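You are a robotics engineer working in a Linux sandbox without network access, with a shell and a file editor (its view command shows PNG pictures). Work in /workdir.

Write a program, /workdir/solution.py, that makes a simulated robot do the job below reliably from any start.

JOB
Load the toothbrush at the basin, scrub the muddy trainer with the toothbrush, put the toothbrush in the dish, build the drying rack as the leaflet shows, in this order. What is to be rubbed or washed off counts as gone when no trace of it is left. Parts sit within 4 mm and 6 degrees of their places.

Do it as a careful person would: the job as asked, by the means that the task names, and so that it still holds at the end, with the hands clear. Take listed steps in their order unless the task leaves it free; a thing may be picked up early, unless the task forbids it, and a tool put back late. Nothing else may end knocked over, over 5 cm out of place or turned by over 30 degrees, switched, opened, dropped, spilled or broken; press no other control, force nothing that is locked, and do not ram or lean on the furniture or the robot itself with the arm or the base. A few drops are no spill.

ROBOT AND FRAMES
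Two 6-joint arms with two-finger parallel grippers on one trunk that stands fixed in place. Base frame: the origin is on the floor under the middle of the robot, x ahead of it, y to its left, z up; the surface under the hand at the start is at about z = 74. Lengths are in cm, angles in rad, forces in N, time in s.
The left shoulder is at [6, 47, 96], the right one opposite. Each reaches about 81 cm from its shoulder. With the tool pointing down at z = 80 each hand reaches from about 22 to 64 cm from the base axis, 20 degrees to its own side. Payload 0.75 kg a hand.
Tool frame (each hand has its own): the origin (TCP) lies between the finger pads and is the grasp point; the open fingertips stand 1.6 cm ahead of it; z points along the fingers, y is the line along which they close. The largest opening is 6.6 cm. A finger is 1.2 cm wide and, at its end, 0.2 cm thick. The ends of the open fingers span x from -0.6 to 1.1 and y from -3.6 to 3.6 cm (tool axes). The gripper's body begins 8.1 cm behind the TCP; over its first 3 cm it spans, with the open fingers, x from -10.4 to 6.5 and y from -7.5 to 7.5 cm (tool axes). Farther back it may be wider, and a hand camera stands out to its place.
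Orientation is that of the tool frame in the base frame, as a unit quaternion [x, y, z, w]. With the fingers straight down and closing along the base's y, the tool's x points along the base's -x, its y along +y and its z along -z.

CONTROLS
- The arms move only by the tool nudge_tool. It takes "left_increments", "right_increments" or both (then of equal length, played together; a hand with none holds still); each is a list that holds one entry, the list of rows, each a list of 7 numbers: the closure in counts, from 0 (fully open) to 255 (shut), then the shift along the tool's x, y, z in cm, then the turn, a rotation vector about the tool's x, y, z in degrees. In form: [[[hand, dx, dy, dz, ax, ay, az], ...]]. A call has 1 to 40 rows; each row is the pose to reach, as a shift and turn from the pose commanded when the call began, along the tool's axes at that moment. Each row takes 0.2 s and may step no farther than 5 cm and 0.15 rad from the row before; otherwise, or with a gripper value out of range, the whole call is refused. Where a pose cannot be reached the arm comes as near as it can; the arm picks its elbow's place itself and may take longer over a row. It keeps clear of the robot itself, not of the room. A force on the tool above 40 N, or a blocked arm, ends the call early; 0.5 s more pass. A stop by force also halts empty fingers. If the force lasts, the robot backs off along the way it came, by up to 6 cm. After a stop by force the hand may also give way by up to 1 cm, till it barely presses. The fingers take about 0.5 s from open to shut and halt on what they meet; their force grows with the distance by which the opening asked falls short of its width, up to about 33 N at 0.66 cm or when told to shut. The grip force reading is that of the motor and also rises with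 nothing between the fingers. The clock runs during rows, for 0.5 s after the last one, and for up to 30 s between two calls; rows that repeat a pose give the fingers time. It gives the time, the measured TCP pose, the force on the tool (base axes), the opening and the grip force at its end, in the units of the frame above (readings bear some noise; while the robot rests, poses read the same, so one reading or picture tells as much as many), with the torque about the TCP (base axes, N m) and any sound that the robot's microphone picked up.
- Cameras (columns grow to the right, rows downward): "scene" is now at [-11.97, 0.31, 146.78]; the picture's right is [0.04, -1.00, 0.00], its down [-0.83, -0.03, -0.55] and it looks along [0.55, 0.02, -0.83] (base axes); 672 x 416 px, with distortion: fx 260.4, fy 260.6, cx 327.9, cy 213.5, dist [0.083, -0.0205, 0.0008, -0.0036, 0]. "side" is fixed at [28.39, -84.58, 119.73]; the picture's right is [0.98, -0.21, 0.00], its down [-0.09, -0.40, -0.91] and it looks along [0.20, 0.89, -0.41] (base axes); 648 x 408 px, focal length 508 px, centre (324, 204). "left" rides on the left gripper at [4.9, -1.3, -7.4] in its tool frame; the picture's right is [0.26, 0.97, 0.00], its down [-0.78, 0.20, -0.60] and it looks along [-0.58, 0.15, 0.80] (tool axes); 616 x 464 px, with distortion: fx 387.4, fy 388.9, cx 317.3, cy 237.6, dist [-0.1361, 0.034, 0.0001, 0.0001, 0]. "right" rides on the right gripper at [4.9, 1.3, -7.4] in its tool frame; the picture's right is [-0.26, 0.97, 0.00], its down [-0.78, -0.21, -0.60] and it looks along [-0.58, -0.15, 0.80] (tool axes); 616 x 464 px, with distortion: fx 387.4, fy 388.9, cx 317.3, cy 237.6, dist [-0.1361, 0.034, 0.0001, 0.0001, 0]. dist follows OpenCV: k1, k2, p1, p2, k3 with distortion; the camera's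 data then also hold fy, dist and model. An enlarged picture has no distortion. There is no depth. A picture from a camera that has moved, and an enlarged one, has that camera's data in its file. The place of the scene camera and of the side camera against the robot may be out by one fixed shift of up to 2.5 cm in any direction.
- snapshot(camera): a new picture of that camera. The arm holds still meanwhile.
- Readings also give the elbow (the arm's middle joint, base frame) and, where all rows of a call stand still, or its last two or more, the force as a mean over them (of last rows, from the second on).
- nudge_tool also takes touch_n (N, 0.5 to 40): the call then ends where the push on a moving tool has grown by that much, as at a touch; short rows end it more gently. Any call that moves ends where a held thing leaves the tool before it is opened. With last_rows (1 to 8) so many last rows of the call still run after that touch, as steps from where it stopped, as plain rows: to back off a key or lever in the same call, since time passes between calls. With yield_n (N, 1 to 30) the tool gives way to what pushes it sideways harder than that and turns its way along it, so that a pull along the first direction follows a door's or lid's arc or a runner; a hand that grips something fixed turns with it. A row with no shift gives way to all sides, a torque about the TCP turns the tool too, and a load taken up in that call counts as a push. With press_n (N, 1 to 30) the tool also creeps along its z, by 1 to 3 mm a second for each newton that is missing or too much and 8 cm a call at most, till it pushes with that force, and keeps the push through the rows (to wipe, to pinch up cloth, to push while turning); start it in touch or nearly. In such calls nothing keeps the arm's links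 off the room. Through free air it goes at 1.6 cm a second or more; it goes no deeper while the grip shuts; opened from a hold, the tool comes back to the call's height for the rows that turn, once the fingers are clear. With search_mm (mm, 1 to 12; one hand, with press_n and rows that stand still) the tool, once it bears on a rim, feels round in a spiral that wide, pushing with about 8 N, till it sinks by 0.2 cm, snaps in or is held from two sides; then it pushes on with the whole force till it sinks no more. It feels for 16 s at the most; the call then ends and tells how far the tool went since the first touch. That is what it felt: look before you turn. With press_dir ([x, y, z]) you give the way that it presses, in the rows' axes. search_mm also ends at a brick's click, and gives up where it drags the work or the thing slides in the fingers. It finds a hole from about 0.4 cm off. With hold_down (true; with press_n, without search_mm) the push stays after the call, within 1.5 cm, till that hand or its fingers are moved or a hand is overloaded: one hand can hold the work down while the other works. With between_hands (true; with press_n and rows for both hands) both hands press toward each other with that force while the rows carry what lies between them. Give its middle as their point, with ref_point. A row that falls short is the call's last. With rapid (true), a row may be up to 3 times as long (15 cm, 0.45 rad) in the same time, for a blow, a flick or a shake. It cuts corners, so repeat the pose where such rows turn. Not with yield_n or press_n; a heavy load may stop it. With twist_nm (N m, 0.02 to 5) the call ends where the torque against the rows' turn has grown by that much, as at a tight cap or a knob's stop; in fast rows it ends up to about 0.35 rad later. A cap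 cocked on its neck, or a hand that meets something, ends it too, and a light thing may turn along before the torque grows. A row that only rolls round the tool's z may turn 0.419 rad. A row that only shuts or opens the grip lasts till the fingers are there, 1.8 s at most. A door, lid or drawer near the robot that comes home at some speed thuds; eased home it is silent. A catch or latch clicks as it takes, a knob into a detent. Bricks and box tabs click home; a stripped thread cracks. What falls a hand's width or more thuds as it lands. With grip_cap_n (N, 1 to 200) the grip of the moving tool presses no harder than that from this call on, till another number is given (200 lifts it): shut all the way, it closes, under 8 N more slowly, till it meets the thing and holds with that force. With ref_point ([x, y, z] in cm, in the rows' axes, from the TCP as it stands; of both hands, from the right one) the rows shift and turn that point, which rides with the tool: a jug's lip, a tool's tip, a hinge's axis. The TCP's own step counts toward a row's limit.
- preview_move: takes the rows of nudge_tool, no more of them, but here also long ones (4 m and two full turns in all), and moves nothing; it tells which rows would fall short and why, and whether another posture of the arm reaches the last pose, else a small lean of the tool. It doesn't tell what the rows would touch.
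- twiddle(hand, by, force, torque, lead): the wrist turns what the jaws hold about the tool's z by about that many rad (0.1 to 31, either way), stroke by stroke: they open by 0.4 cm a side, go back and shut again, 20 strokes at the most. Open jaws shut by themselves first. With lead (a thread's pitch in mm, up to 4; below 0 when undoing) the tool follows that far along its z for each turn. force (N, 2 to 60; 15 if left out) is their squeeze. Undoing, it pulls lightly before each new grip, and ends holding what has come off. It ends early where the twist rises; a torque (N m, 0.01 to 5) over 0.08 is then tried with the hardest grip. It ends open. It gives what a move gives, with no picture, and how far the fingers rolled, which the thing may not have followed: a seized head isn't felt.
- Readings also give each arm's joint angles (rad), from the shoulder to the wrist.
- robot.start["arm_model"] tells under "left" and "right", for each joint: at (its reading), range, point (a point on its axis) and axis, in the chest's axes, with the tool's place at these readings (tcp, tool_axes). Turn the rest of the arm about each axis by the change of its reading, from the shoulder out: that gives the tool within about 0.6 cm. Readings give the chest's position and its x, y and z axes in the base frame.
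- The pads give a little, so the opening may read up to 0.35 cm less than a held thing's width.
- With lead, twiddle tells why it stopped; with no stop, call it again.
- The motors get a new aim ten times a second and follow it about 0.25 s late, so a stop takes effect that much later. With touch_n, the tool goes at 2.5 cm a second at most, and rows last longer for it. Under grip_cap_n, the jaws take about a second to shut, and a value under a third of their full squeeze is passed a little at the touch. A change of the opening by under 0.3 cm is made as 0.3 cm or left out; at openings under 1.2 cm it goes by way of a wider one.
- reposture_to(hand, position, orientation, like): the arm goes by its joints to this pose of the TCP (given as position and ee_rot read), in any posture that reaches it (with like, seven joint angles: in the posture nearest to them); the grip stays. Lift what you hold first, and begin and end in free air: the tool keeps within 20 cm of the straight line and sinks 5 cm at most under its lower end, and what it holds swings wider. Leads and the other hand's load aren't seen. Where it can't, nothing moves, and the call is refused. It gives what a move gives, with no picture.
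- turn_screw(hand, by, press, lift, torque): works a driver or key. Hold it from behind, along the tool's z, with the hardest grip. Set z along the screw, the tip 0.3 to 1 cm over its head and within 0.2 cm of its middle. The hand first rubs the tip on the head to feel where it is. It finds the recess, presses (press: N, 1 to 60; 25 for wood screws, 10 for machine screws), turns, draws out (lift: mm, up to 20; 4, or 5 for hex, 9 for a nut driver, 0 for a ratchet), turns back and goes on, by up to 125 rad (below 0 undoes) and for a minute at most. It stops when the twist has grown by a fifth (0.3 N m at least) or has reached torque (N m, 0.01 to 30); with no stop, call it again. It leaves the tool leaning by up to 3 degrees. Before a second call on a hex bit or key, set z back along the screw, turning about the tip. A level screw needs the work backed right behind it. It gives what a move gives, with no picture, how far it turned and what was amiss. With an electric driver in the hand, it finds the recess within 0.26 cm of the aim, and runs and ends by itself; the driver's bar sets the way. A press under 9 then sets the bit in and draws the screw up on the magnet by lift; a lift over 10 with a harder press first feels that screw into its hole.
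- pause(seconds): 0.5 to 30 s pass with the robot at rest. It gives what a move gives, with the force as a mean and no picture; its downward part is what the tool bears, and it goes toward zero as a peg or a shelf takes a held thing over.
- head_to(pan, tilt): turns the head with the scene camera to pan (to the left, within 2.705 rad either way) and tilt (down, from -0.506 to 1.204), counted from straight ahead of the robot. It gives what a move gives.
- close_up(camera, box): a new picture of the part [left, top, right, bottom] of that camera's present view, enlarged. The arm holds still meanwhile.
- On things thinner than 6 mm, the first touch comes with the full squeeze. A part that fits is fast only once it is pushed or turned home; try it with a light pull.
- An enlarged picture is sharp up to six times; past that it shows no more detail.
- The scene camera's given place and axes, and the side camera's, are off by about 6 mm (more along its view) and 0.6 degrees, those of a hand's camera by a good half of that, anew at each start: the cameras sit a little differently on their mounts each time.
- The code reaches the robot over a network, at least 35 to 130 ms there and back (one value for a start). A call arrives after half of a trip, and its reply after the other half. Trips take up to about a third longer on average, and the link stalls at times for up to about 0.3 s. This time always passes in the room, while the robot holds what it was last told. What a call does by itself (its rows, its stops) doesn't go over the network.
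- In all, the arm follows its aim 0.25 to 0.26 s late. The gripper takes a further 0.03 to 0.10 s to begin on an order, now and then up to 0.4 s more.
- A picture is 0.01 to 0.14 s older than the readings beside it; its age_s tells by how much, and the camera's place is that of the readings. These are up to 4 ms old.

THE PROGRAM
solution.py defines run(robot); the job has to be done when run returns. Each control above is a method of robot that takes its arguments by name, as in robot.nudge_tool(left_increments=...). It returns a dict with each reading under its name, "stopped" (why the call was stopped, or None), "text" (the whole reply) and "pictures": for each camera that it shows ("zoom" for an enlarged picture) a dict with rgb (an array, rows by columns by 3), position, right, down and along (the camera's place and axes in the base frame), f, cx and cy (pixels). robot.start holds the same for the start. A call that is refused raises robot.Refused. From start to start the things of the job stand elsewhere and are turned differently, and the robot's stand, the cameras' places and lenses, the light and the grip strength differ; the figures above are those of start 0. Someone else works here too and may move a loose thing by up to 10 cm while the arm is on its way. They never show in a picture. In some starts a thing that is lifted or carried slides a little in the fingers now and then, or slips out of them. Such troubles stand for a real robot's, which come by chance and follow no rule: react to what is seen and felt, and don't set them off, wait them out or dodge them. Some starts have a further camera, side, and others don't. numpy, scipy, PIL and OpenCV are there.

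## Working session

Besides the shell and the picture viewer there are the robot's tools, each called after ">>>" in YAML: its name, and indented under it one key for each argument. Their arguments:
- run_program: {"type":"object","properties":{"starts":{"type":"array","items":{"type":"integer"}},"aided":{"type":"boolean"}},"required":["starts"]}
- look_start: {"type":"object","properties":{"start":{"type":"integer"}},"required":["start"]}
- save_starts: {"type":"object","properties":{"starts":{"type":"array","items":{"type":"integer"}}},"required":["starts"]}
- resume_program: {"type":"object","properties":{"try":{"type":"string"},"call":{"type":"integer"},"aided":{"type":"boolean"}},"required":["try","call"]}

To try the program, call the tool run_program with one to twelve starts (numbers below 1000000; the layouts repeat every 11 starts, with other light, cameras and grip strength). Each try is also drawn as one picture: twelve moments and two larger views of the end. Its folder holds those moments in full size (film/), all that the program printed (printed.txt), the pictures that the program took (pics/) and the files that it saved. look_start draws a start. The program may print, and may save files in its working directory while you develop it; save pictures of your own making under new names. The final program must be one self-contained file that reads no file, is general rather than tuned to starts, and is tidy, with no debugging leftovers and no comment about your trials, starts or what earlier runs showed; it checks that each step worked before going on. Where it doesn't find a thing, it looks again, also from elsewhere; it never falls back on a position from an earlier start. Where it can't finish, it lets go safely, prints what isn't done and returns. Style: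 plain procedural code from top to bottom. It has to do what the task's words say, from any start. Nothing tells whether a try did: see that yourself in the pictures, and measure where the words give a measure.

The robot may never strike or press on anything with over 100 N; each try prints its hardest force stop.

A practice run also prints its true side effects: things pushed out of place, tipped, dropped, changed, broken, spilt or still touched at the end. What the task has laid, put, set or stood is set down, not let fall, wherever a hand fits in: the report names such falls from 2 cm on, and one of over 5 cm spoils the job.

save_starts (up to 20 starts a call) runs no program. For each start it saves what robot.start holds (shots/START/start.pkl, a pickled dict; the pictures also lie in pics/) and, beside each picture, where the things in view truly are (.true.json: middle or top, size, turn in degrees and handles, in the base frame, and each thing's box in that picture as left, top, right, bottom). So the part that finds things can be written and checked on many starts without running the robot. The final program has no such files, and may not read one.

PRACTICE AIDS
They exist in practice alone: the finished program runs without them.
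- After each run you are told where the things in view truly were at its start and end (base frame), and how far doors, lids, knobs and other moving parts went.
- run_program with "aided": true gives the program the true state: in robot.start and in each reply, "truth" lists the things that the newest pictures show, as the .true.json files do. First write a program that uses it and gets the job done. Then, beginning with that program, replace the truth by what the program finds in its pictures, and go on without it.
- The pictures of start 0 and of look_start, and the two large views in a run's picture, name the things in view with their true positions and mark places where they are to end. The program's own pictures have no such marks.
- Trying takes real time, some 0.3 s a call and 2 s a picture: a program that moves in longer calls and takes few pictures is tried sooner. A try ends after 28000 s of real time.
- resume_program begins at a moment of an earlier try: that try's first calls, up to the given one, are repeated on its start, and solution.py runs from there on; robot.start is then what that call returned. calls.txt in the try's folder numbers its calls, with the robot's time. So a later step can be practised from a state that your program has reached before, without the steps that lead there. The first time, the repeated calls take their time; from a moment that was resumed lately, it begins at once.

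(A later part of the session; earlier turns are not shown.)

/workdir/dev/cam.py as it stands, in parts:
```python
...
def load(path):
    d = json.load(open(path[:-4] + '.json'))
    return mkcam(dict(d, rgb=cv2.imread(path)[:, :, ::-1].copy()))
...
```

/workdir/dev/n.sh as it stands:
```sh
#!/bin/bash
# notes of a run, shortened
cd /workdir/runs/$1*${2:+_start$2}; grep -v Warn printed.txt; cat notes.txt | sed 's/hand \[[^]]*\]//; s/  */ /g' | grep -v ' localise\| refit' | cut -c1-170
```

>>> run_program:
  starts: [4,5,6,7,8,9,10,11]
  aided: true

```text
start 4: the program ran to its end; ended at 800 s after 612 calls; force stops 0; side effects: none; picture: runs/026_start4/film.png
truly, at the start (base frame, cm): toothbrush middle [59.7, 52.5, 76.0], turned -1.0 degrees; basin middle [70.9, 37.2, 77.0], turned 155.0 degrees; muddy trainer middle [32.8, 31.4, 79.3], turned 11.0 degrees; dish top [30.3, 61.6, 74.4], turned -97.0 degrees; rack tray middle [35.5, 5.3, 75.4], turned -89.0 degrees; side frame middle [62.0, 15.4, 74.6], turned 102.0 degrees; cross rail middle [42.3, -45.4, 74.9], turned 172.0 degrees; side frame middle [63.5, -7.1, 74.6], turned 85.0 degrees; cross rail middle [36.3, -14.0, 74.9], turned 0.0 degrees; washed trainer middle [33.9, 45.5, 79.3], turned -1.0 degrees; left washed insole middle [31.4, -21.7, 75.8], turned -1.0 degrees; right washed insole middle [31.2, -33.5, 75.8], turned -1.0 degrees; brush rest middle [57.8, 52.6, 75.1], turned -91.0 degrees; dish middle [30.3, 61.6, 74.8], turned -97.0 degrees; insole ball middle [40.4, -22.0, 75.8], turned to -0.0 degrees (shut -50.0, open 65.0); insole toe middle [45.7, -22.4, 75.8], turned to 0.0 degrees (shut -50.0, open 65.0)
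truly, at the end (base frame, cm): toothbrush middle [30.2, 61.7, 74.9], turned -6.0 degrees; basin middle [70.9, 37.2, 77.0], turned 155.0 degrees; muddy trainer middle [35.8, -0.4, 80.2], turned 2.0 degrees; dish top [30.3, 61.6, 74.4], turned -97.0 degrees; rack tray middle [35.6, 5.2, 75.4], turned -89.0 degrees; side frame middle [35.4, 18.4, 82.6], turned 91.0 degrees; cross rail middle [29.6, 5.0, 90.2], turned 91.0 degrees; side frame middle [35.9, -8.0, 82.6], turned -89.0 degrees; cross rail middle [41.6, 5.3, 90.2], turned -89.0 degrees; washed trainer middle [35.6, 10.8, 80.2], turned 1.0 degrees; left washed insole middle [30.8, 11.0, 91.0], turned 1.0 degrees; right washed insole middle [31.1, -0.7, 91.0], turned 1.0 degrees; dish middle [30.3, 61.6, 74.8], turned -97.0 degrees
truly, parts that move: insole ball turns from -50 (shut) to 65 (open) degrees: -0 at the start, -14.8 to 2.5 on the way, -14.7 at the end; insole toe turns from -50 (shut) to 65 (open) degrees: 0 at the start, -3.6 to 0 on the way, -3.2 at the end; insole ball turns from -50 (shut) to 65 (open) degrees: -0 at the start, -0 to -0 on the way, -0 at the end; insole ball turns from -50 (shut) to 65 (open) degrees: -0 at the start, -0 to -0 on the way, -0 at the end; insole toe turns from -50 (shut) to 65 (open) degrees: 0 at the start, 0 to 0 on the way, 0 at the end; insole toe turns from -50 (shut) to 65 (open) degrees: 0 at the start, 0 to 0 on the way, 0 at the end; insole ball turns from -50 (shut) to 65 (open) degrees: 0.5 at the start, 0.5 to 0.5 on the way, 0.5 at the end; insole ball turns from -50 (shut) to 65 (open) degrees: -14.7 at the start, -14.7 to -14.7 on the way, -14.7 at the end

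start 5: the program ran to its end; ended at 816 s after 592 calls; force stops 0; side effects: none; picture: runs/026_start5/film.png
truly, at the start (base frame, cm): toothbrush middle [52.9, 36.1, 76.0], turned -17.0 degrees; basin middle [72.7, 20.8, 77.0], turned -34.0 degrees; muddy trainer middle [32.4, 14.2, 79.3], turned 0.0 degrees; dish top [31.5, 37.5, 74.4], turned -90.0 degrees; rack tray middle [35.2, -10.9, 75.4], turned -87.0 degrees; side frame middle [61.4, -0.7, 74.6], turned 99.0 degrees; cross rail middle [35.4, -29.5, 74.9], turned 0.0 degrees; side frame middle [62.8, -21.1, 74.6], turned 86.0 degrees; cross rail middle [40.2, -35.6, 74.9], turned 5.0 degrees; washed trainer middle [36.4, 25.6, 79.3], turned 1.0 degrees; left washed insole middle [42.0, -45.7, 75.8], turned 8.0 degrees; right washed insole middle [43.6, -57.4, 75.8], turned 8.0 degrees; dish middle [31.5, 37.5, 74.8], turned -90.0 degrees; brush rest middle [51.0, 36.7, 75.1], turned -107.0 degrees
truly, at the end (base frame, cm): toothbrush middle [31.6, 37.4, 74.9], turned 0.0 degrees; basin middle [72.7, 20.8, 77.0], turned -34.0 degrees; muddy trainer middle [35.6, -16.2, 80.2], turned 2.0 degrees; dish top [31.5, 37.5, 74.4], turned -90.0 degrees; rack tray middle [35.3, -10.7, 75.4], turned -87.0 degrees; side frame middle [34.7, 2.4, 82.6], turned 93.0 degrees; cross rail middle [41.3, -10.5, 90.2], turned -87.0 degrees; side frame middle [35.9, -24.0, 82.6], turned -87.0 degrees; cross rail middle [29.2, -10.9, 90.2], turned 93.0 degrees; washed trainer middle [35.0, -5.1, 80.2], turned 3.0 degrees; left washed insole middle [30.4, -5.1, 91.0], turned 3.0 degrees; right washed insole middle [30.9, -16.8, 91.0], turned 2.0 degrees; dish middle [31.5, 37.5, 74.8],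 turned -90.0 degrees; insole rest middle [49.2, -50.7, 74.8], turned -82.0 degrees
truly, parts that move: insole ball turns from -50 (shut) to 65 (open) degrees: -0 at the start, -0 to -0 on the way, -0 at the end; insole ball turns from -50 (shut) to 65 (open) degrees: -0 at the start, -0 to 2.9 on the way, 2.9 at the end; insole ball turns from -50 (shut) to 65 (open) degrees: -0 at the start, -14.9 to 1.4 on the way, -14.6 at the end; insole toe turns from -50 (shut) to 65 (open) degrees: 0 at the start, -3.5 to 0 on the way, -3.2 at the end; insole ball turns from -50 (shut) to 65 (open) degrees: -14.5 at the start, -14.5 to -14.5 on the way, -14.5 at the end; insole ball turns from -50 (shut) to 65 (open) degrees: -14.5 at the start, -14.5 to -14.5 on the way, -14.5 at the end; insole ball turns from -50 (shut) to 65 (open) degrees: -14.8 at the start, -14.8 to -14.8 on the way, -14.8 at the end; insole toe turns from -50 (shut) to 65 (open) degrees: -3.3 at the start, -3.3 to -3.3 on the way, -3.3 at the end

start 6: the program ran to its end; ended at 728 s after 505 calls; force stops 0; side effects: none; picture: runs/026_start6/film.png
truly, at the start (base frame, cm): toothbrush middle [63.8, 50.6, 76.0], turned -22.0 degrees; basin middle [77.2, 32.4, 77.0], turned 102.0 degrees; muddy trainer middle [39.1, 29.2, 79.3], turned 1.0 degrees; dish top [35.5, 55.1, 74.4], turned -97.0 degrees; rack tray middle [39.4, 6.2, 75.4], turned -88.0 degrees; side frame middle [66.6, 12.4, 74.6], turned 90.0 degrees; cross rail middle [38.1, -13.6, 74.9], turned 0.0 degrees; side frame middle [66.4, -7.9, 74.6], turned 99.0 degrees; cross rail middle [38.4, -19.8, 74.9], turned -1.0 degrees; washed trainer middle [38.5, 40.8, 79.3], turned 0.0 degrees; left washed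 insole middle [44.4, -28.7, 75.8], turned -32.0 degrees; right washed insole middle [38.2, -38.7, 75.8], turned -32.0 degrees; dish middle [35.5, 55.1, 74.8], turned -97.0 degrees; insole ball middle [52.0, -33.6, 75.8], turned to -0.0 degrees (shut -50.0, open 65.0); insole rest middle [46.8, -37.2, 74.8], turned -122.0 degrees; brush rest middle [62.0, 51.4, 75.1], turned -112.0 degrees
truly, at the end (base frame, cm): toothbrush middle [35.6, 55.1, 74.9], turned 173.0 degrees; basin middle [77.2, 32.4, 77.0], turned 102.0 degrees; muddy trainer middle [39.6, 0.6, 80.2], turned 2.0 degrees; dish top [35.5, 55.1, 74.4], turned -97.0 degrees; rack tray middle [39.5, 6.1, 75.4], turned -88.0 degrees; side frame middle [39.2, 19.3, 82.6], turned 92.0 degrees; cross rail middle [45.6, 6.1, 90.2], turned -88.0 degrees; side frame middle [39.9, -7.1, 82.6], turned -88.0 degrees; cross rail middle [33.5, 6.1, 90.2], turned 92.0 degrees; washed trainer middle [39.2, 11.7, 80.2], turned 2.0 degrees; left washed insole middle [34.6, 11.8, 91.0], turned 1.0 degrees; right washed insole middle [35.0, 0.2, 91.0], turned 2.0 degrees; dish middle [35.5, 55.1, 74.8], turned -97.0 degrees
truly, parts that move: insole ball turns from -50 (shut) to 65 (open) degrees: -0 at the start, -14.8 to 7.4 on the way, -14.7 at the end; insole toe turns from -50 (shut) to 65 (open) degrees: 0 at the start, -3.6 to 0 on the way, -3.2 at the end; insole ball turns from -50 (shut) to 65 (open) degrees: -0 at the start, -0 to -0 on the way, -0 at the end; insole ball turns from -50 (shut) to 65 (open) degrees: -0 at the start, -0 to -0 on the way, -0 at the end; insole toe turns from -50 (shut) to 65 (open) degrees: 0 at the start, 0 to 0 on the way, 0 at the end; insole toe turns from -50 (shut)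 to 65 (open) degrees: 0 at the start, 0 to 0 on the way, 0 at the end; insole ball turns from -50 (shut) to 65 (open) degrees: 1.9 at the start, 1.9 to 1.9 on the way, 1.9 at the end; insole ball turns from -50 (shut) to 65 (open) degrees: -14.6 at the start, -14.6 to -14.6 on the way, -14.6 at the end

start 7: the program ran to its end; ended at 687 s after 526 calls; force stops 0; side effects: none; picture: runs/026_start7/film.png
truly, at the start (base frame, cm): toothbrush middle [55.1, 45.2, 76.0], turned 5.0 degrees; basin middle [72.6, 29.4, 77.0], turned -94.0 degrees; muddy trainer middle [34.4, 22.2, 79.3], turned -2.0 degrees; dish top [31.3, 47.2, 74.4], turned -93.0 degrees; rack tray middle [34.7, 0.0, 75.4], turned -91.0 degrees; side frame middle [60.6, 8.0, 74.6], turned 101.0 degrees; cross rail middle [36.2, -18.5, 74.9], turned 0.0 degrees; side frame middle [61.5, -16.5, 74.6], turned 86.0 degrees; cross rail middle [35.4, -23.5, 74.9], turned 0.0 degrees; washed trainer middle [40.3, 35.0, 79.3], turned -5.0 degrees; left washed insole middle [29.8, -31.4, 75.8], turned -11.0 degrees; right washed insole middle [27.6, -43.0, 75.8], turned -11.0 degrees; brush rest middle [53.2, 45.0, 75.1], turned -85.0 degrees; insole ball middle [38.7, -33.3, 75.8], turned to -0.0 degrees (shut -50.0, open 65.0); dish middle [31.3, 47.2, 74.8], turned -93.0 degrees; insole toe middle [43.8, -34.6, 75.8], turned to 0.0 degrees (shut -50.0, open 65.0)
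truly, at the end (base frame, cm): toothbrush middle [31.3, 47.2, 74.9], turned 3.0 degrees; basin middle [72.6, 29.4, 77.0], turned -94.0 degrees; muddy trainer middle [34.5, -5.6, 80.2], turned -1.0 degrees; dish top [31.3, 47.2, 74.4], turned -93.0 degrees; rack tray middle [34.8, 0.1, 75.4], turned -91.0 degrees; side frame middle [35.1, 13.3, 82.6], turned 89.0 degrees; cross rail middle [40.7, -0.1, 90.2], turned -92.0 degrees; side frame middle [34.5, -13.1, 82.6], turned -91.0 degrees; cross rail middle [28.8, 0.2, 90.2], turned 89.0 degrees; washed trainer middle [34.9, 5.8, 80.2], turned -1.0 degrees; left washed insole middle [30.0, 6.0, 91.0], turned -2.0 degrees; right washed insole middle [30.0, -5.5, 91.0], turned -1.0 degrees; dish middle [31.3, 47.2, 74.8], turned -93.0 degrees; insole rest middle [35.1, -38.5, 74.8], turned -101.0 degrees; brush rest middle [51.7, 45.1, 75.1], turned -85.0 degrees
truly, parts that move: insole ball turns from -50 (shut) to 65 (open) degrees: -0 at the start, -14.8 to 12.7 on the way, -14.7 at the end; insole toe turns from -50 (shut) to 65 (open) degrees: 0 at the start, -3.7 to 0.3 on the way, -3.2 at the end; insole ball turns from -50 (shut) to 65 (open) degrees: -0 at the start, -0 to -0 on the way, -0 at the end; insole toe turns from -50 (shut) to 65 (open) degrees: 0 at the start, 0 to 0 on the way, 0 at the end; insole ball turns from -50 (shut) to 65 (open) degrees: -0 at the start, -0 to -0 on the way, -0 at the end; insole toe turns from -50 (shut) to 65 (open) degrees: 0 at the start, 0 to 0 on the way, 0 at the end; insole ball turns from -50 (shut) to 65 (open) degrees: 0.9 at the start, 0.9 to 0.9 on the way, 0.9 at the end; insole ball turns from -50 (shut) to 65 (open) degrees: -14.6 at the start, -14.6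 to -14.6 on the way, -14.6 at the end
Trying again: the fingers don't get round the toothbrush

start 8: the program ran to its end; ended at 706 s after 518 calls; force stops 0; side effects: none; picture: runs/026_start8/film.png
truly, at the start (base frame, cm): toothbrush middle [62.8, 51.1, 76.0], turned 27.0 degrees; basin middle [76.1, 32.0, 77.0], turned -11.0 degrees; muddy trainer middle [42.5, 28.6, 79.3], turned -3.0 degrees; dish top [35.5, 56.2, 74.4], turned -91.0 degrees; rack tray middle [41.6, 4.0, 75.4], turned -92.0 degrees; side frame middle [67.0, 10.8, 74.6], turned 90.0 degrees; cross rail middle [41.0, -14.0, 74.9], turned 0.0 degrees; side frame middle [66.3, -11.5, 74.6], turned 89.0 degrees; cross rail middle [41.0, -19.0, 74.9], turned 0.0 degrees; washed trainer middle [40.0, 40.5, 79.3], turned 0.0 degrees; left washed insole middle [28.4, -26.7, 75.8], turned -7.0 degrees; right washed insole middle [27.0, -38.4, 75.8], turned -7.0 degrees; insole ball middle [37.4, -28.0, 75.8], turned to -0.0 degrees (shut -50.0, open 65.0); insole toe middle [42.6, -28.9, 75.8], turned to 0.0 degrees (shut -50.0, open 65.0); insole rest middle [34.2, -33.3, 74.8], turned -97.0 degrees; insole ball middle [36.0, -39.4, 75.8], turned to -0.0 degrees (shut -50.0, open 65.0)
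truly, at the end (base frame, cm): toothbrush middle [35.4, 56.2, 74.9], turned 180.0 degrees; basin middle [76.1, 32.0, 77.0], turned -11.0 degrees; muddy trainer middle [41.4, -1.5, 80.2], turned -2.0 degrees; dish top [35.5, 56.2, 74.4], turned -91.0 degrees; rack tray middle [41.6, 4.0, 75.4], turned -92.0 degrees; side frame middle [42.0, 17.2, 82.6], turned 88.0 degrees; cross rail middle [47.6, 4.0, 90.2], turned 88.0 degrees; side frame middle [41.2, -9.1, 82.6], turned -92.0 degrees; cross rail middle [35.6, 4.3, 90.2], turned 88.0 degrees; washed trainer middle [42.0, 9.7, 80.2], turned -2.0 degrees; left washed insole middle [37.0, 10.0, 91.0], turned -2.0 degrees; right washed insole middle [36.9, -1.5, 91.0], turned -2.0 degrees; dish middle [35.5, 56.2, 74.8], turned -91.0 degrees; insole rest middle [34.1, -33.4, 74.8], turned -97.0 degrees
truly, parts that move: insole ball turns from -50 (shut) to 65 (open) degrees: -0 at the start, -0 to 0.5 on the way, 0.5 at the end; insole toe turns from -50 (shut) to 65 (open) degrees: 0 at the start, -3.7 to 0 on the way, -3.2 at the end; insole ball turns from -50 (shut) to 65 (open) degrees: -0 at the start, -0 to -0 on the way, -0 at the end; insole ball turns from -50 (shut) to 65 (open) degrees: -0 at the start, -14.9 to 1.2 on the way, -14.7 at the end; insole toe turns from -50 (shut) to 65 (open) degrees: 0 at the start, 0 to 0 on the way, 0 at the end; insole toe turns from -50 (shut) to 65 (open) degrees: 0 at the start, 0 to 0 on the way, 0 at the end; insole ball turns from -50 (shut) to 65 (open) degrees: -14.7 at the start, -14.7 to -14.7 on the way, -14.7 at the end; insole ball turns from -50 (shut) to 65 (open) degrees: -0.1 at the start, -0.1 to -0.1 on the way, -0.1 at the end

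start 9: the program ran to its end; ended at 745 s after 570 calls; force stops 0; side effects: none; picture: runs/026_start9/film.png
truly, at the start (base frame, cm): toothbrush middle [55.3, 46.2, 76.0], turned -17.0 degrees; basin middle [62.8, 29.5, 77.0], turned 56.0 degrees; muddy trainer middle [37.2, 22.4, 79.3], turned -3.0 degrees; dish top [30.5, 51.0, 74.4], turned -111.0 degrees; rack tray middle [37.0, -0.4, 75.4], turned -92.0 degrees; side frame middle [64.6, 6.1, 74.6], turned 93.0 degrees; cross rail middle [35.4, -19.7, 74.9], turned -1.0 degrees; side frame middle [62.2, -16.2, 74.6], turned 89.0 degrees; cross rail middle [34.7, -24.6, 74.9], turned 0.0 degrees; washed trainer middle [32.8, 34.3, 79.3], turned 1.0 degrees; left washed insole middle [30.4, -35.0, 75.8], turned -2.0 degrees; right washed insole middle [29.9, -46.8, 75.8], turned -2.0 degrees; dish middle [30.5, 51.0, 74.8], turned -111.0 degrees; brush rest middle [53.5, 46.8, 75.1], turned -107.0 degrees; insole ball middle [39.5, -35.5, 75.8], turned to -0.0 degrees (shut -50.0, open 65.0); insole toe middle [44.7, -36.0, 75.8], turned to 0.0 degrees (shut -50.0, open 65.0)
truly, at the end (base frame, cm): toothbrush middle [30.5, 51.1, 74.9], turned -21.0 degrees; basin middle [62.8, 29.5, 77.0], turned 56.0 degrees; muddy trainer middle [36.9, -6.1, 80.2], turned -2.0 degrees; dish top [30.5, 51.0, 74.4], turned -111.0 degrees; rack tray middle [37.0, -0.4, 75.4], turned -92.0 degrees; side frame middle [37.6, 12.8, 82.6], turned 88.0 degrees; cross rail middle [43.1, -0.4, 90.2], turned -92.0 degrees; side frame middle [36.6, -13.5, 82.6], turned -92.0 degrees; cross rail middle [31.0, 0.0, 90.2], turned 88.0 degrees; washed trainer middle [37.4, 5.3, 80.2], turned -1.0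 degrees; left washed insole middle [32.5, 5.6, 91.0], turned -2.0 degrees; right washed insole middle [32.2, -5.9, 91.0], turned -2.0 degrees; dish middle [30.5, 51.0, 74.8], turned -111.0 degrees; insole rest middle [36.6, -41.2, 74.8], turned -92.0 degrees
truly, parts that move: insole ball turns from -50 (shut) to 65 (open) degrees: -0 at the start, -14.8 to 29.9 on the way, -14.6 at the end; insole toe turns from -50 (shut) to 65 (open) degrees: 0 at the start, -3.9 to 0 on the way, -3.2 at the end; insole ball turns from -50 (shut) to 65 (open) degrees: -0 at the start, -0 to -0 on the way, -0 at the end; insole ball turns from -50 (shut) to 65 (open) degrees: -0 at the start, -0 to -0 on the way, -0 at the end; insole toe turns from -50 (shut) to 65 (open) degrees: 0 at the start, 0 to 0 on the way, 0 at the end; insole toe turns from -50 (shut) to 65 (open) degrees: 0 at the start, 0 to 0 on the way, 0 at the end; insole ball turns from -50 (shut) to 65 (open) degrees: 1.6 at the start, 1.6 to 1.6 on the way, 1.6 at the end; insole ball turns from -50 (shut) to 65 (open) degrees: -14.6 at the start, -14.6 to -14.6 on the way, -14.6 at the end

start 10: the program ran to its end; ended at 792 s after 623 calls; force stops 7, the hardest at 40 N; side effects: none; picture: runs/026_start10/film.png
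truly, at the start (base frame, cm): toothbrush middle [62.4, 43.5, 76.0], turned -9.0 degrees; basin middle [65.1, 30.2, 77.0], turned 80.0 degrees; muddy trainer middle [36.7, 23.4, 79.3], turned -4.0 degrees; dish top [30.5, 50.5, 74.4], turned -76.0 degrees; rack tray middle [36.2, -0.7, 75.4], turned -87.0 degrees; side frame middle [65.3, 8.5, 74.6], turned 90.0 degrees; cross rail middle [36.0, -19.0, 74.9], turned 0.0 degrees; side frame middle [61.7, -14.4, 74.6], turned 91.0 degrees; cross rail middle [37.8, -26.8, 74.9], turned 0.0 degrees; washed trainer middle [36.8, 35.8, 79.3], turned -1.0 degrees; left washed insole middle [44.5, -34.0, 75.8], turned -6.0 degrees; right washed insole middle [43.3, -45.8, 75.8], turned -6.0 degrees; dish middle [30.5, 50.5, 74.8], turned -76.0 degrees; brush rest middle [60.5, 43.8, 75.1], turned -99.0 degrees
truly, at the end (base frame, cm): toothbrush middle [30.4, 50.4, 74.9], turned 15.0 degrees; basin middle [65.1, 30.2, 77.0], turned 80.0 degrees; muddy trainer middle [36.6, -6.1, 80.2], turned 4.0 degrees; dish top [30.5, 50.5, 74.4], turned -76.0 degrees; rack tray middle [36.2, -0.7, 75.4], turned -87.0 degrees; side frame middle [35.5, 12.5, 82.6], turned 93.0 degrees; cross rail middle [42.3, -0.2, 90.2], turned 93.0 degrees; side frame middle [37.0, -13.8, 82.6], turned -87.0 degrees; cross rail middle [30.3, -0.9, 90.2], turned -87.0 degrees; washed trainer middle [35.8, 5.0, 80.2], turned 4.0 degrees; left washed insole middle [31.3, 4.9, 91.0], turned 3.0 degrees; right washed insole middle [32.0, -6.8, 91.0], turned 3.0 degrees; dish middle [30.5, 50.5, 74.8], turned -76.0 degrees
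truly, parts that move: insole ball turns from -50 (shut) to 65 (open) degrees: -0 at the start, -15 to 9.9 on the way, -14.6 at the end; insole ball turns from -50 (shut) to 65 (open) degrees: -0 at the start, -0 to -0 on the way, -0 at the end; insole ball turns from -50 (shut) to 65 (open) degrees: -0 at the start, -0 to -0 on the way, -0 at the end; insole toe turns from -50 (shut) to 65 (open) degrees: 0 at the start, -3.7 to 0.4 on the way, -3.2 at the end; insole toe turns from -50 (shut) to 65 (open) degrees: 0 at the start, 0 to 0 on the way, 0 at the end; insole toe turns from -50 (shut) to 65 (open) degrees: 0 at the start, 0 to 0 on the way, 0 at the end; insole ball turns from -50 (shut) to 65 (open) degrees: 4.7 at the start, 4.7 to 4.7 on the way, 4.7 at the end; insole ball turns from -50 (shut) to 65 (open) degrees: -14.6 at the start, -14.6 to -14.6 on the way, -14.6 at the end
Trying again: the left arm was stopped: stopped in row 2 (left hand): the force on the tool passed its limit at 40 N (the readings are from after the stop); the commanded pose is now the measured one
Trying again: the left arm was stopped: stopped in row 7 (left hand): the force on the tool passed its limit at 40 N (the readings are from after the stop); the commanded pose is now the measured one
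Trying again: the left arm was stopped: stopped in row 7 (left hand): the force on the tool passed its limit at 40 N (the readings are from after the stop); the commanded pose is now the measured one
Trying again: the left arm was stopped: stopped in row 5 (left hand): the force on the tool passed its limit at 40 N (the readings are from after the stop); the commanded pose is now the measured one
Trying again: the left arm was stopped: stopped in row 1 (left hand): the force on the tool passed its limit at 40 N (the readings are from after the stop); the commanded pose is now the measured one
Trying again: the left arm was stopped: stopped in row 1 (left hand): the force on the tool passed its limit at 40 N (the readings are from after the stop); the commanded pose is now the measured one
Trying again: the left arm was stopped: stopped in row 1 (left hand): the force on the tool passed its limit at 40 N (the readings are from after the stop); the commanded pose is now the measured one
Trying again: the fingers have missed the rail1

start 11: the program ran to its end; ended at 789 s after 596 calls; force stops 0; side effects: none; picture: runs/026_start11/film.png
truly, at the start (base frame, cm): toothbrush middle [51.9, 53.9, 76.0], turned 5.0 degrees; basin middle [67.3, 40.6, 77.0], turned -162.0 degrees; muddy trainer middle [35.5, 33.7, 79.3], turned 3.0 degrees; dish top [34.3, 61.7, 74.4], turned -88.0 degrees; rack tray middle [33.9, 10.9, 75.4], turned -89.0 degrees; side frame middle [63.0, 18.8, 74.6], turned 88.0 degrees; cross rail middle [37.3, -8.7, 74.9], turned -2.0 degrees; side frame middle [61.8, -2.9, 74.6], turned 92.0 degrees; cross rail middle [38.0, -15.4, 74.9], turned 0.0 degrees; washed trainer middle [35.0, 45.5, 79.3], turned 0.0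 degrees; left washed insole middle [35.8, -23.7, 75.8], turned 1.0 degrees; right washed insole middle [36.0, -35.5, 75.8], turned 1.0 degrees; insole ball middle [44.9, -23.7, 75.8], turned to -0.0 degrees (shut -50.0, open 65.0); brush rest middle [50.0, 53.7, 75.1], turned -85.0 degrees; insole toe middle [50.2, -24.0, 75.8], turned to 0.0 degrees (shut -50.0, open 65.0); dish middle [34.3, 61.7, 74.8], turned -88.0 degrees
truly, at the end (base frame, cm): toothbrush middle [34.3, 61.7, 74.9], turned 2.0 degrees; basin middle [67.3, 40.6, 77.0], turned -162.0 degrees; muddy trainer middle [33.9, 5.4, 80.2], turned 2.0 degrees; dish top [34.3, 61.7, 74.4], turned -88.0 degrees; rack tray middle [33.9, 10.9, 75.4], turned -89.0 degrees; side frame middle [33.5, 24.1, 82.6], turned 91.0 degrees; cross rail middle [39.8, 11.0, 90.2], turned -88.0 degrees; side frame middle [34.2, -2.3, 82.6], turned -89.0 degrees; cross rail middle [27.8, 10.8, 90.2], turned 92.0 degrees; washed trainer middle [33.8, 16.5, 80.2], turned 2.0 degrees; left washed insole middle [29.1, 16.7, 91.0], turned 1.0 degrees; right washed insole middle [29.2, 5.1, 91.0], turned 1.0 degrees; dish middle [34.3, 61.7, 74.8], turned -88.0 degrees; brush rest middle [50.0, 53.7, 75.1], turned -85.0 degrees
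truly, parts that move: insole ball turns from -50 (shut) to 65 (open) degrees: -0 at the start, -14.9 to 7.3 on the way, -14.6 at the end; insole toe turns from -50 (shut) to 65 (open) degrees: 0 at the start, -3.7 to 0.1 on the way, -3.2 at the end; insole ball turns from -50 (shut) to 65 (open) degrees: -0 at the start, -0 to -0 on the way, -0 at the end; insole ball turns from -50 (shut) to 65 (open) degrees: -0 at the start, -0 to -0 on the way, -0 at the end; insole toe turns from -50 (shut) to 65 (open) degrees: 0 at the start, 0 to 0 on the way, 0 at the end; insole toe turns from -50 (shut) to 65 (open) degrees: 0 at the start, 0 to 0 on the way, 0 at the end; insole ball turns from -50 (shut) to 65 (open) degrees: 1.9 at the start, 1.9 to 1.9 on the way, 1.9 at the end; insole ball turns from -50 (shut) to 65 (open) degrees: -14.6 at the start, -14.6 to -14.6 on the way, -14.6 at the end
Trying again: the rail2 has slipped out of the fingers
```

```bash
cd /workdir/dev; cat > score.py <<'E'
import pickle,sys,glob,numpy as np
np.set_printoptions(precision=2,suppress=True,linewidth=200)
def score(truth):
    T={}
    for t in truth:
        if 'centre' in t: T.setdefault(t['name'],[]).append(t)
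    tr=T['rack tray'][0]; fr=sorted(T.get('side frame',[]),key=lambda t:t['centre'][1])
    a=np.radians(tr['yaw']+90)
    if len(fr)==2 and fr[0]['centre'][2]>82 and fr[1]['centre'][2]>82:
        d=np.subtract(fr[1]['centre'],fr[0]['centre']); a=np.clip(np.arctan2(-d[0],d[1]),a-.009,a+.009)
    R=np.array([[np.cos(a),-np.sin(a),0],[np.sin(a),np.cos(a),0],[0,0,1]]); o=np.r_[tr['centre'][:2],74]
    goals={'muddy trainer':[(0,-5.6,6.17)],'washed trainer':[(0,5.6,6.17)],'side frame':[(0,13.2,8.62),(0,-13.2,8.62)],'cross rail':[(6,0,16.2),(-6,0,16.2)],'left washed insole':[(-4.8,5.82,17)],'right washed insole':[(-4.8,-5.82,17)]}
    out=[];worst=0
    for n,g in goals.items():
        for t in T.get(n,[]):
            e=min((R.T@(t['centre']-o)-x for x in g),key=np.linalg.norm); worst=max(worst,np.linalg.norm(e))
            out.append('%s(%+.1f %+.1f %+d)'%(n[0]+n.split()[-1][0],e[0],e[1],round((t['yaw']-np.degrees(a)+45)%90-45)))
    if 'toothbrush' in T and 'dish' in T:
        b=T['toothbrush'][0]; d=[x for x in T['dish']][0]; out.append('brush %.1f z%.1f'%(np.hypot(*np.subtract(b['centre'],d['centre'])[:2]),b['centre'][2]))
    return 'worst %.2f n=%d '%(worst,len(out))+' '.join(out)
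if __name__=='__main__':
  for d in sorted(glob.glob('/workdir/runs/%s*'%sys.argv[1])):
    log=pickle.load(open(d+'/log.pkl','rb'))
    try: print(d[14:],score([r for n,k,r in log if n=='snapshot' and k['camera']=='scene'][-1]['truth']))
    except Exception as e: print(d,repr(e))
E
python3 score.py 026; ./n.sh 026 10 | grep -n -B6 -A3 "MISHAP" | cut -c1-160 | head -120
```

```text
026_start10 worst 0.26 n=9 mt(+0.1 +0.2 +1) wt(-0.1 +0.1 +1) sf(+0.1 +0.0 +0) sf(+0.1 +0.1 +0) cr(+0.1 +0.2 +0) cr(+0.1 +0.1 +0) li(+0.2 +0.0 +0) ri(+0.3 -0.0 +0) brush 0.1 z74.9
026_start11 worst 0.19 n=9 mt(-0.1 +0.1 +0) wt(+0.0 +0.0 +0) sf(-0.1 +0.0 -1) sf(-0.0 -0.0 -1) cr(-0.1 -0.1 +0) cr(-0.1 +0.1 +0) li(+0.2 +0.1 -1) ri(-0.1 +0.1 -1) brush 0.0 z74.9
026_start4 worst 0.19 n=9 mt(+0.1 -0.0 +1) wt(+0.1 -0.0 +0) sf(+0.0 +0.0 +0) sf(+0.0 -0.0 +0) cr(-0.0 -0.1 +0) cr(+0.0 -0.0 +0) li(+0.1 +0.1 +0) ri(+0.2 +0.0 +0) brush 0.1 z74.9
026_start5 worst 0.16 n=9 mt(+0.0 +0.1 -1) wt(-0.0 +0.0 +0) sf(-0.0 -0.1 +0) sf(-0.0 -0.1 +0) cr(+0.0 -0.1 +0) cr(-0.1 +0.1 +0) li(+0.2 -0.0 +0) ri(+0.1 -0.1 -1) brush 0.1 z74.9
026_start6 worst 0.19 n=9 mt(-0.0 +0.1 +0) wt(-0.2 +0.0 +0) sf(+0.0 +0.0 +0) sf(+0.0 -0.0 +0) cr(+0.1 -0.2 +0) cr(+0.0 +0.2 +0) li(+0.1 +0.0 -1) ri(+0.1 +0.0 +0) brush 0.1 z74.9
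026_start7 worst 0.20 n=9 mt(-0.2 -0.1 +0) wt(-0.0 +0.1 +0) sf(+0.0 +0.0 +0) sf(+0.0 -0.0 +0) cr(-0.1 -0.1 -1) cr(-0.0 -0.0 +0) li(-0.1 -0.0 -1) ri(+0.1 +0.1 +0) brush 0.0 z74.9
026_start8 worst 0.32 n=9 mt(-0.0 +0.1 +0) wt(+0.2 +0.1 +0) sf(-0.0 +0.0 +0) sf(-0.0 +0.1 +0) cr(-0.0 +0.2 +0) cr(-0.0 +0.1 +0) li(+0.0 +0.0 +0) ri(+0.3 +0.2 +0) brush 0.1 z74.9
026_start9 worst 0.26 n=9 mt(+0.1 -0.1 +0) wt(+0.2 +0.1 +1) sf(+0.1 +0.0 +0) sf(+0.1 +0.1 +0) cr(+0.1 +0.2 +0) cr(-0.0 +0.2 +0) li(+0.1 +0.0 +0) ri(+0.2 +0.1 +0) brush 0.1 z74.9
47- 261 bare 0.26 [ 7.65 -0.81 -1.72]
48- 286 look right trainer thing [-0.07 -0.03 0. 0. -0. 0.41] 0.87 1658 #135 err [ 0.32 -0.08 0. ] yaw -3.7/-3.0 tilt 0.0/0
49- 288 look toothbrush thing [-0.02 -0.01 -0.08 1.68 -0.14 -0.51] 0.98 1104 #137 err [ 0.14 -0.05 0.15] yaw 83.1/84.0 tilt 20.2/158
50- 289 mud 0 0.08056408 #138
51- 289 bare 0.12 [ 9.28 -0.6 -1.95]
52- 299 look toothbrush thing [ 0.07 -0. -0.09 -0.12 -1.06 -0.25] 0.97 928 #141 err [ 0.47 -0.34 0.1 ] yaw -9.3/-8.0 tilt 1.0/179
53: 306 MISHAP the left arm was stopped: stopped in row 2 (left hand): the force on the tool passed its limit at 40 N (the readings are from after the stop); th
54- 310 look toothbrush thing [-0.03 0.01 -0.02 0.06 0.2 0.03] 0.96 932 #148 err [ 0.49 -0.37 0.15] yaw -8.8/-8.0 tilt 1.3/178
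55: 315 MISHAP the left arm was stopped: stopped in row 7 (left hand): the force on the tool passed its limit at 40 N (the readings are from after the stop); th
56- 319 look toothbrush thing [-0.01 0.02 -0.04 0.02 0.01 -0.02] 0.97 927 #153 err [ 0.53 -0.36 0.06] yaw -8.9/-8.0 tilt 0.8/178
57: 323 MISHAP the left arm was stopped: stopped in row 7 (left hand): the force on the tool passed its limit at 40 N (the readings are from after the stop); th
58- 326 look toothbrush thing [ 0.06 -0.03 0.04 0.02 -0.1 -0.02] 0.97 934 #158 err [ 0.56 -0.37 0.16] yaw -8.9/-8.0 tilt 0.3/179
59: 333 MISHAP the left arm was stopped: stopped in row 5 (left hand): the force on the tool passed its limit at 40 N (the readings are from after the stop); th
60- 337 look toothbrush thing [-0.02 0.02 0.02 0.06 0.08 -0.04] 0.96 925 #165 err [ 0.43 -0.37 0.14] yaw -8.9/-8.0 tilt 0.8/178
61: 345 MISHAP the left arm was stopped: stopped in row 1 (left hand): the force on the tool passed its limit at 40 N (the readings are from after the stop); th
62- 349 look toothbrush thing [-0.01 0.01 -0.02 0.03 0.13 0.01] 0.98 919 #174 err [ 0.46 -0.31 0.06] yaw -8.8/-8.0 tilt 0.9/178
63: 357 MISHAP the left arm was stopped: stopped in row 1 (left hand): the force on the tool passed its limit at 40 N (the readings are from after the stop); th
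64- 361 look toothbrush thing [-0.06 0.01 0.02 0.06 0.29 0.1 ] 0.97 937 #184 err [ 0.39 -0.35 0.1 ] yaw -8.7/-8.0 tilt 1.4/178
65: 370 MISHAP the left arm was stopped: stopped in row 1 (left hand): the force on the tool passed its limit at 40 N (the readings are from after the stop); th
66- 374 look toothbrush thing [ 0.08 -0. 0.09 0.07 0.43 -0.23] 0.96 918 #195 err [ 0.48 -0.34 0.08] yaw -9.0/-8.0 tilt 1.1/178
67- 388 down [ 0.59 -0.08 -0.12 -0.1 -0.04 0.08]
68- 396 measure toothbrush [-0.6 0.17 -0. -0. -0. 0.36] 0.96 637 #211 err [ 0.51 -0.26 0.03] yaw -8.5/-8.0 tilt 0.0/180
--
210- 852 == rail1 off by 30.89 False [ 7.29 -25.82 -15.3 -0. -0. -93.26]
211- 853 move rail1 -0.00
212- 853 right [0. 0. 0.85] [ 0. 0. -1.] [30.01 -0.32 90.2 ] [0. 0. 0. 0. 0. 0.]
213- 857 look rail1 thing [-0.05 -0.01 -0. 0. 0. -0.06] 1.00 1489 #516 err [-0.35 -0.01 -0. ] yaw -90.7/0.0 tilt 0.0/0
214- 860 at grasp [-0.05 0.07 0.06 -0.16 -0.14 -0.02]
215- 860 width 0.00 [-0.13 0. 0.06 -0.29 0.03 -0.03]
216: 861 MISHAP the fingers have missed the rail1
217- 866 measure rail1 [0. 0. 0. 0. 0. 0.] 0.00 819 #525 err [-6.65 -3.81 -0. ] yaw -90.7/0.0 tilt 0.0/0
218- 866 search rail1 0.48 [ 6.57 3.93 0. -0. -0. -0.35]
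219- 867 measure rail1 [-0.12 -0.24 0. 0. -0. 0.43] 0.99 881 #526 err [-0.2 -0.12 0. ] yaw -90.6/0.0 tilt 0.0/0
```

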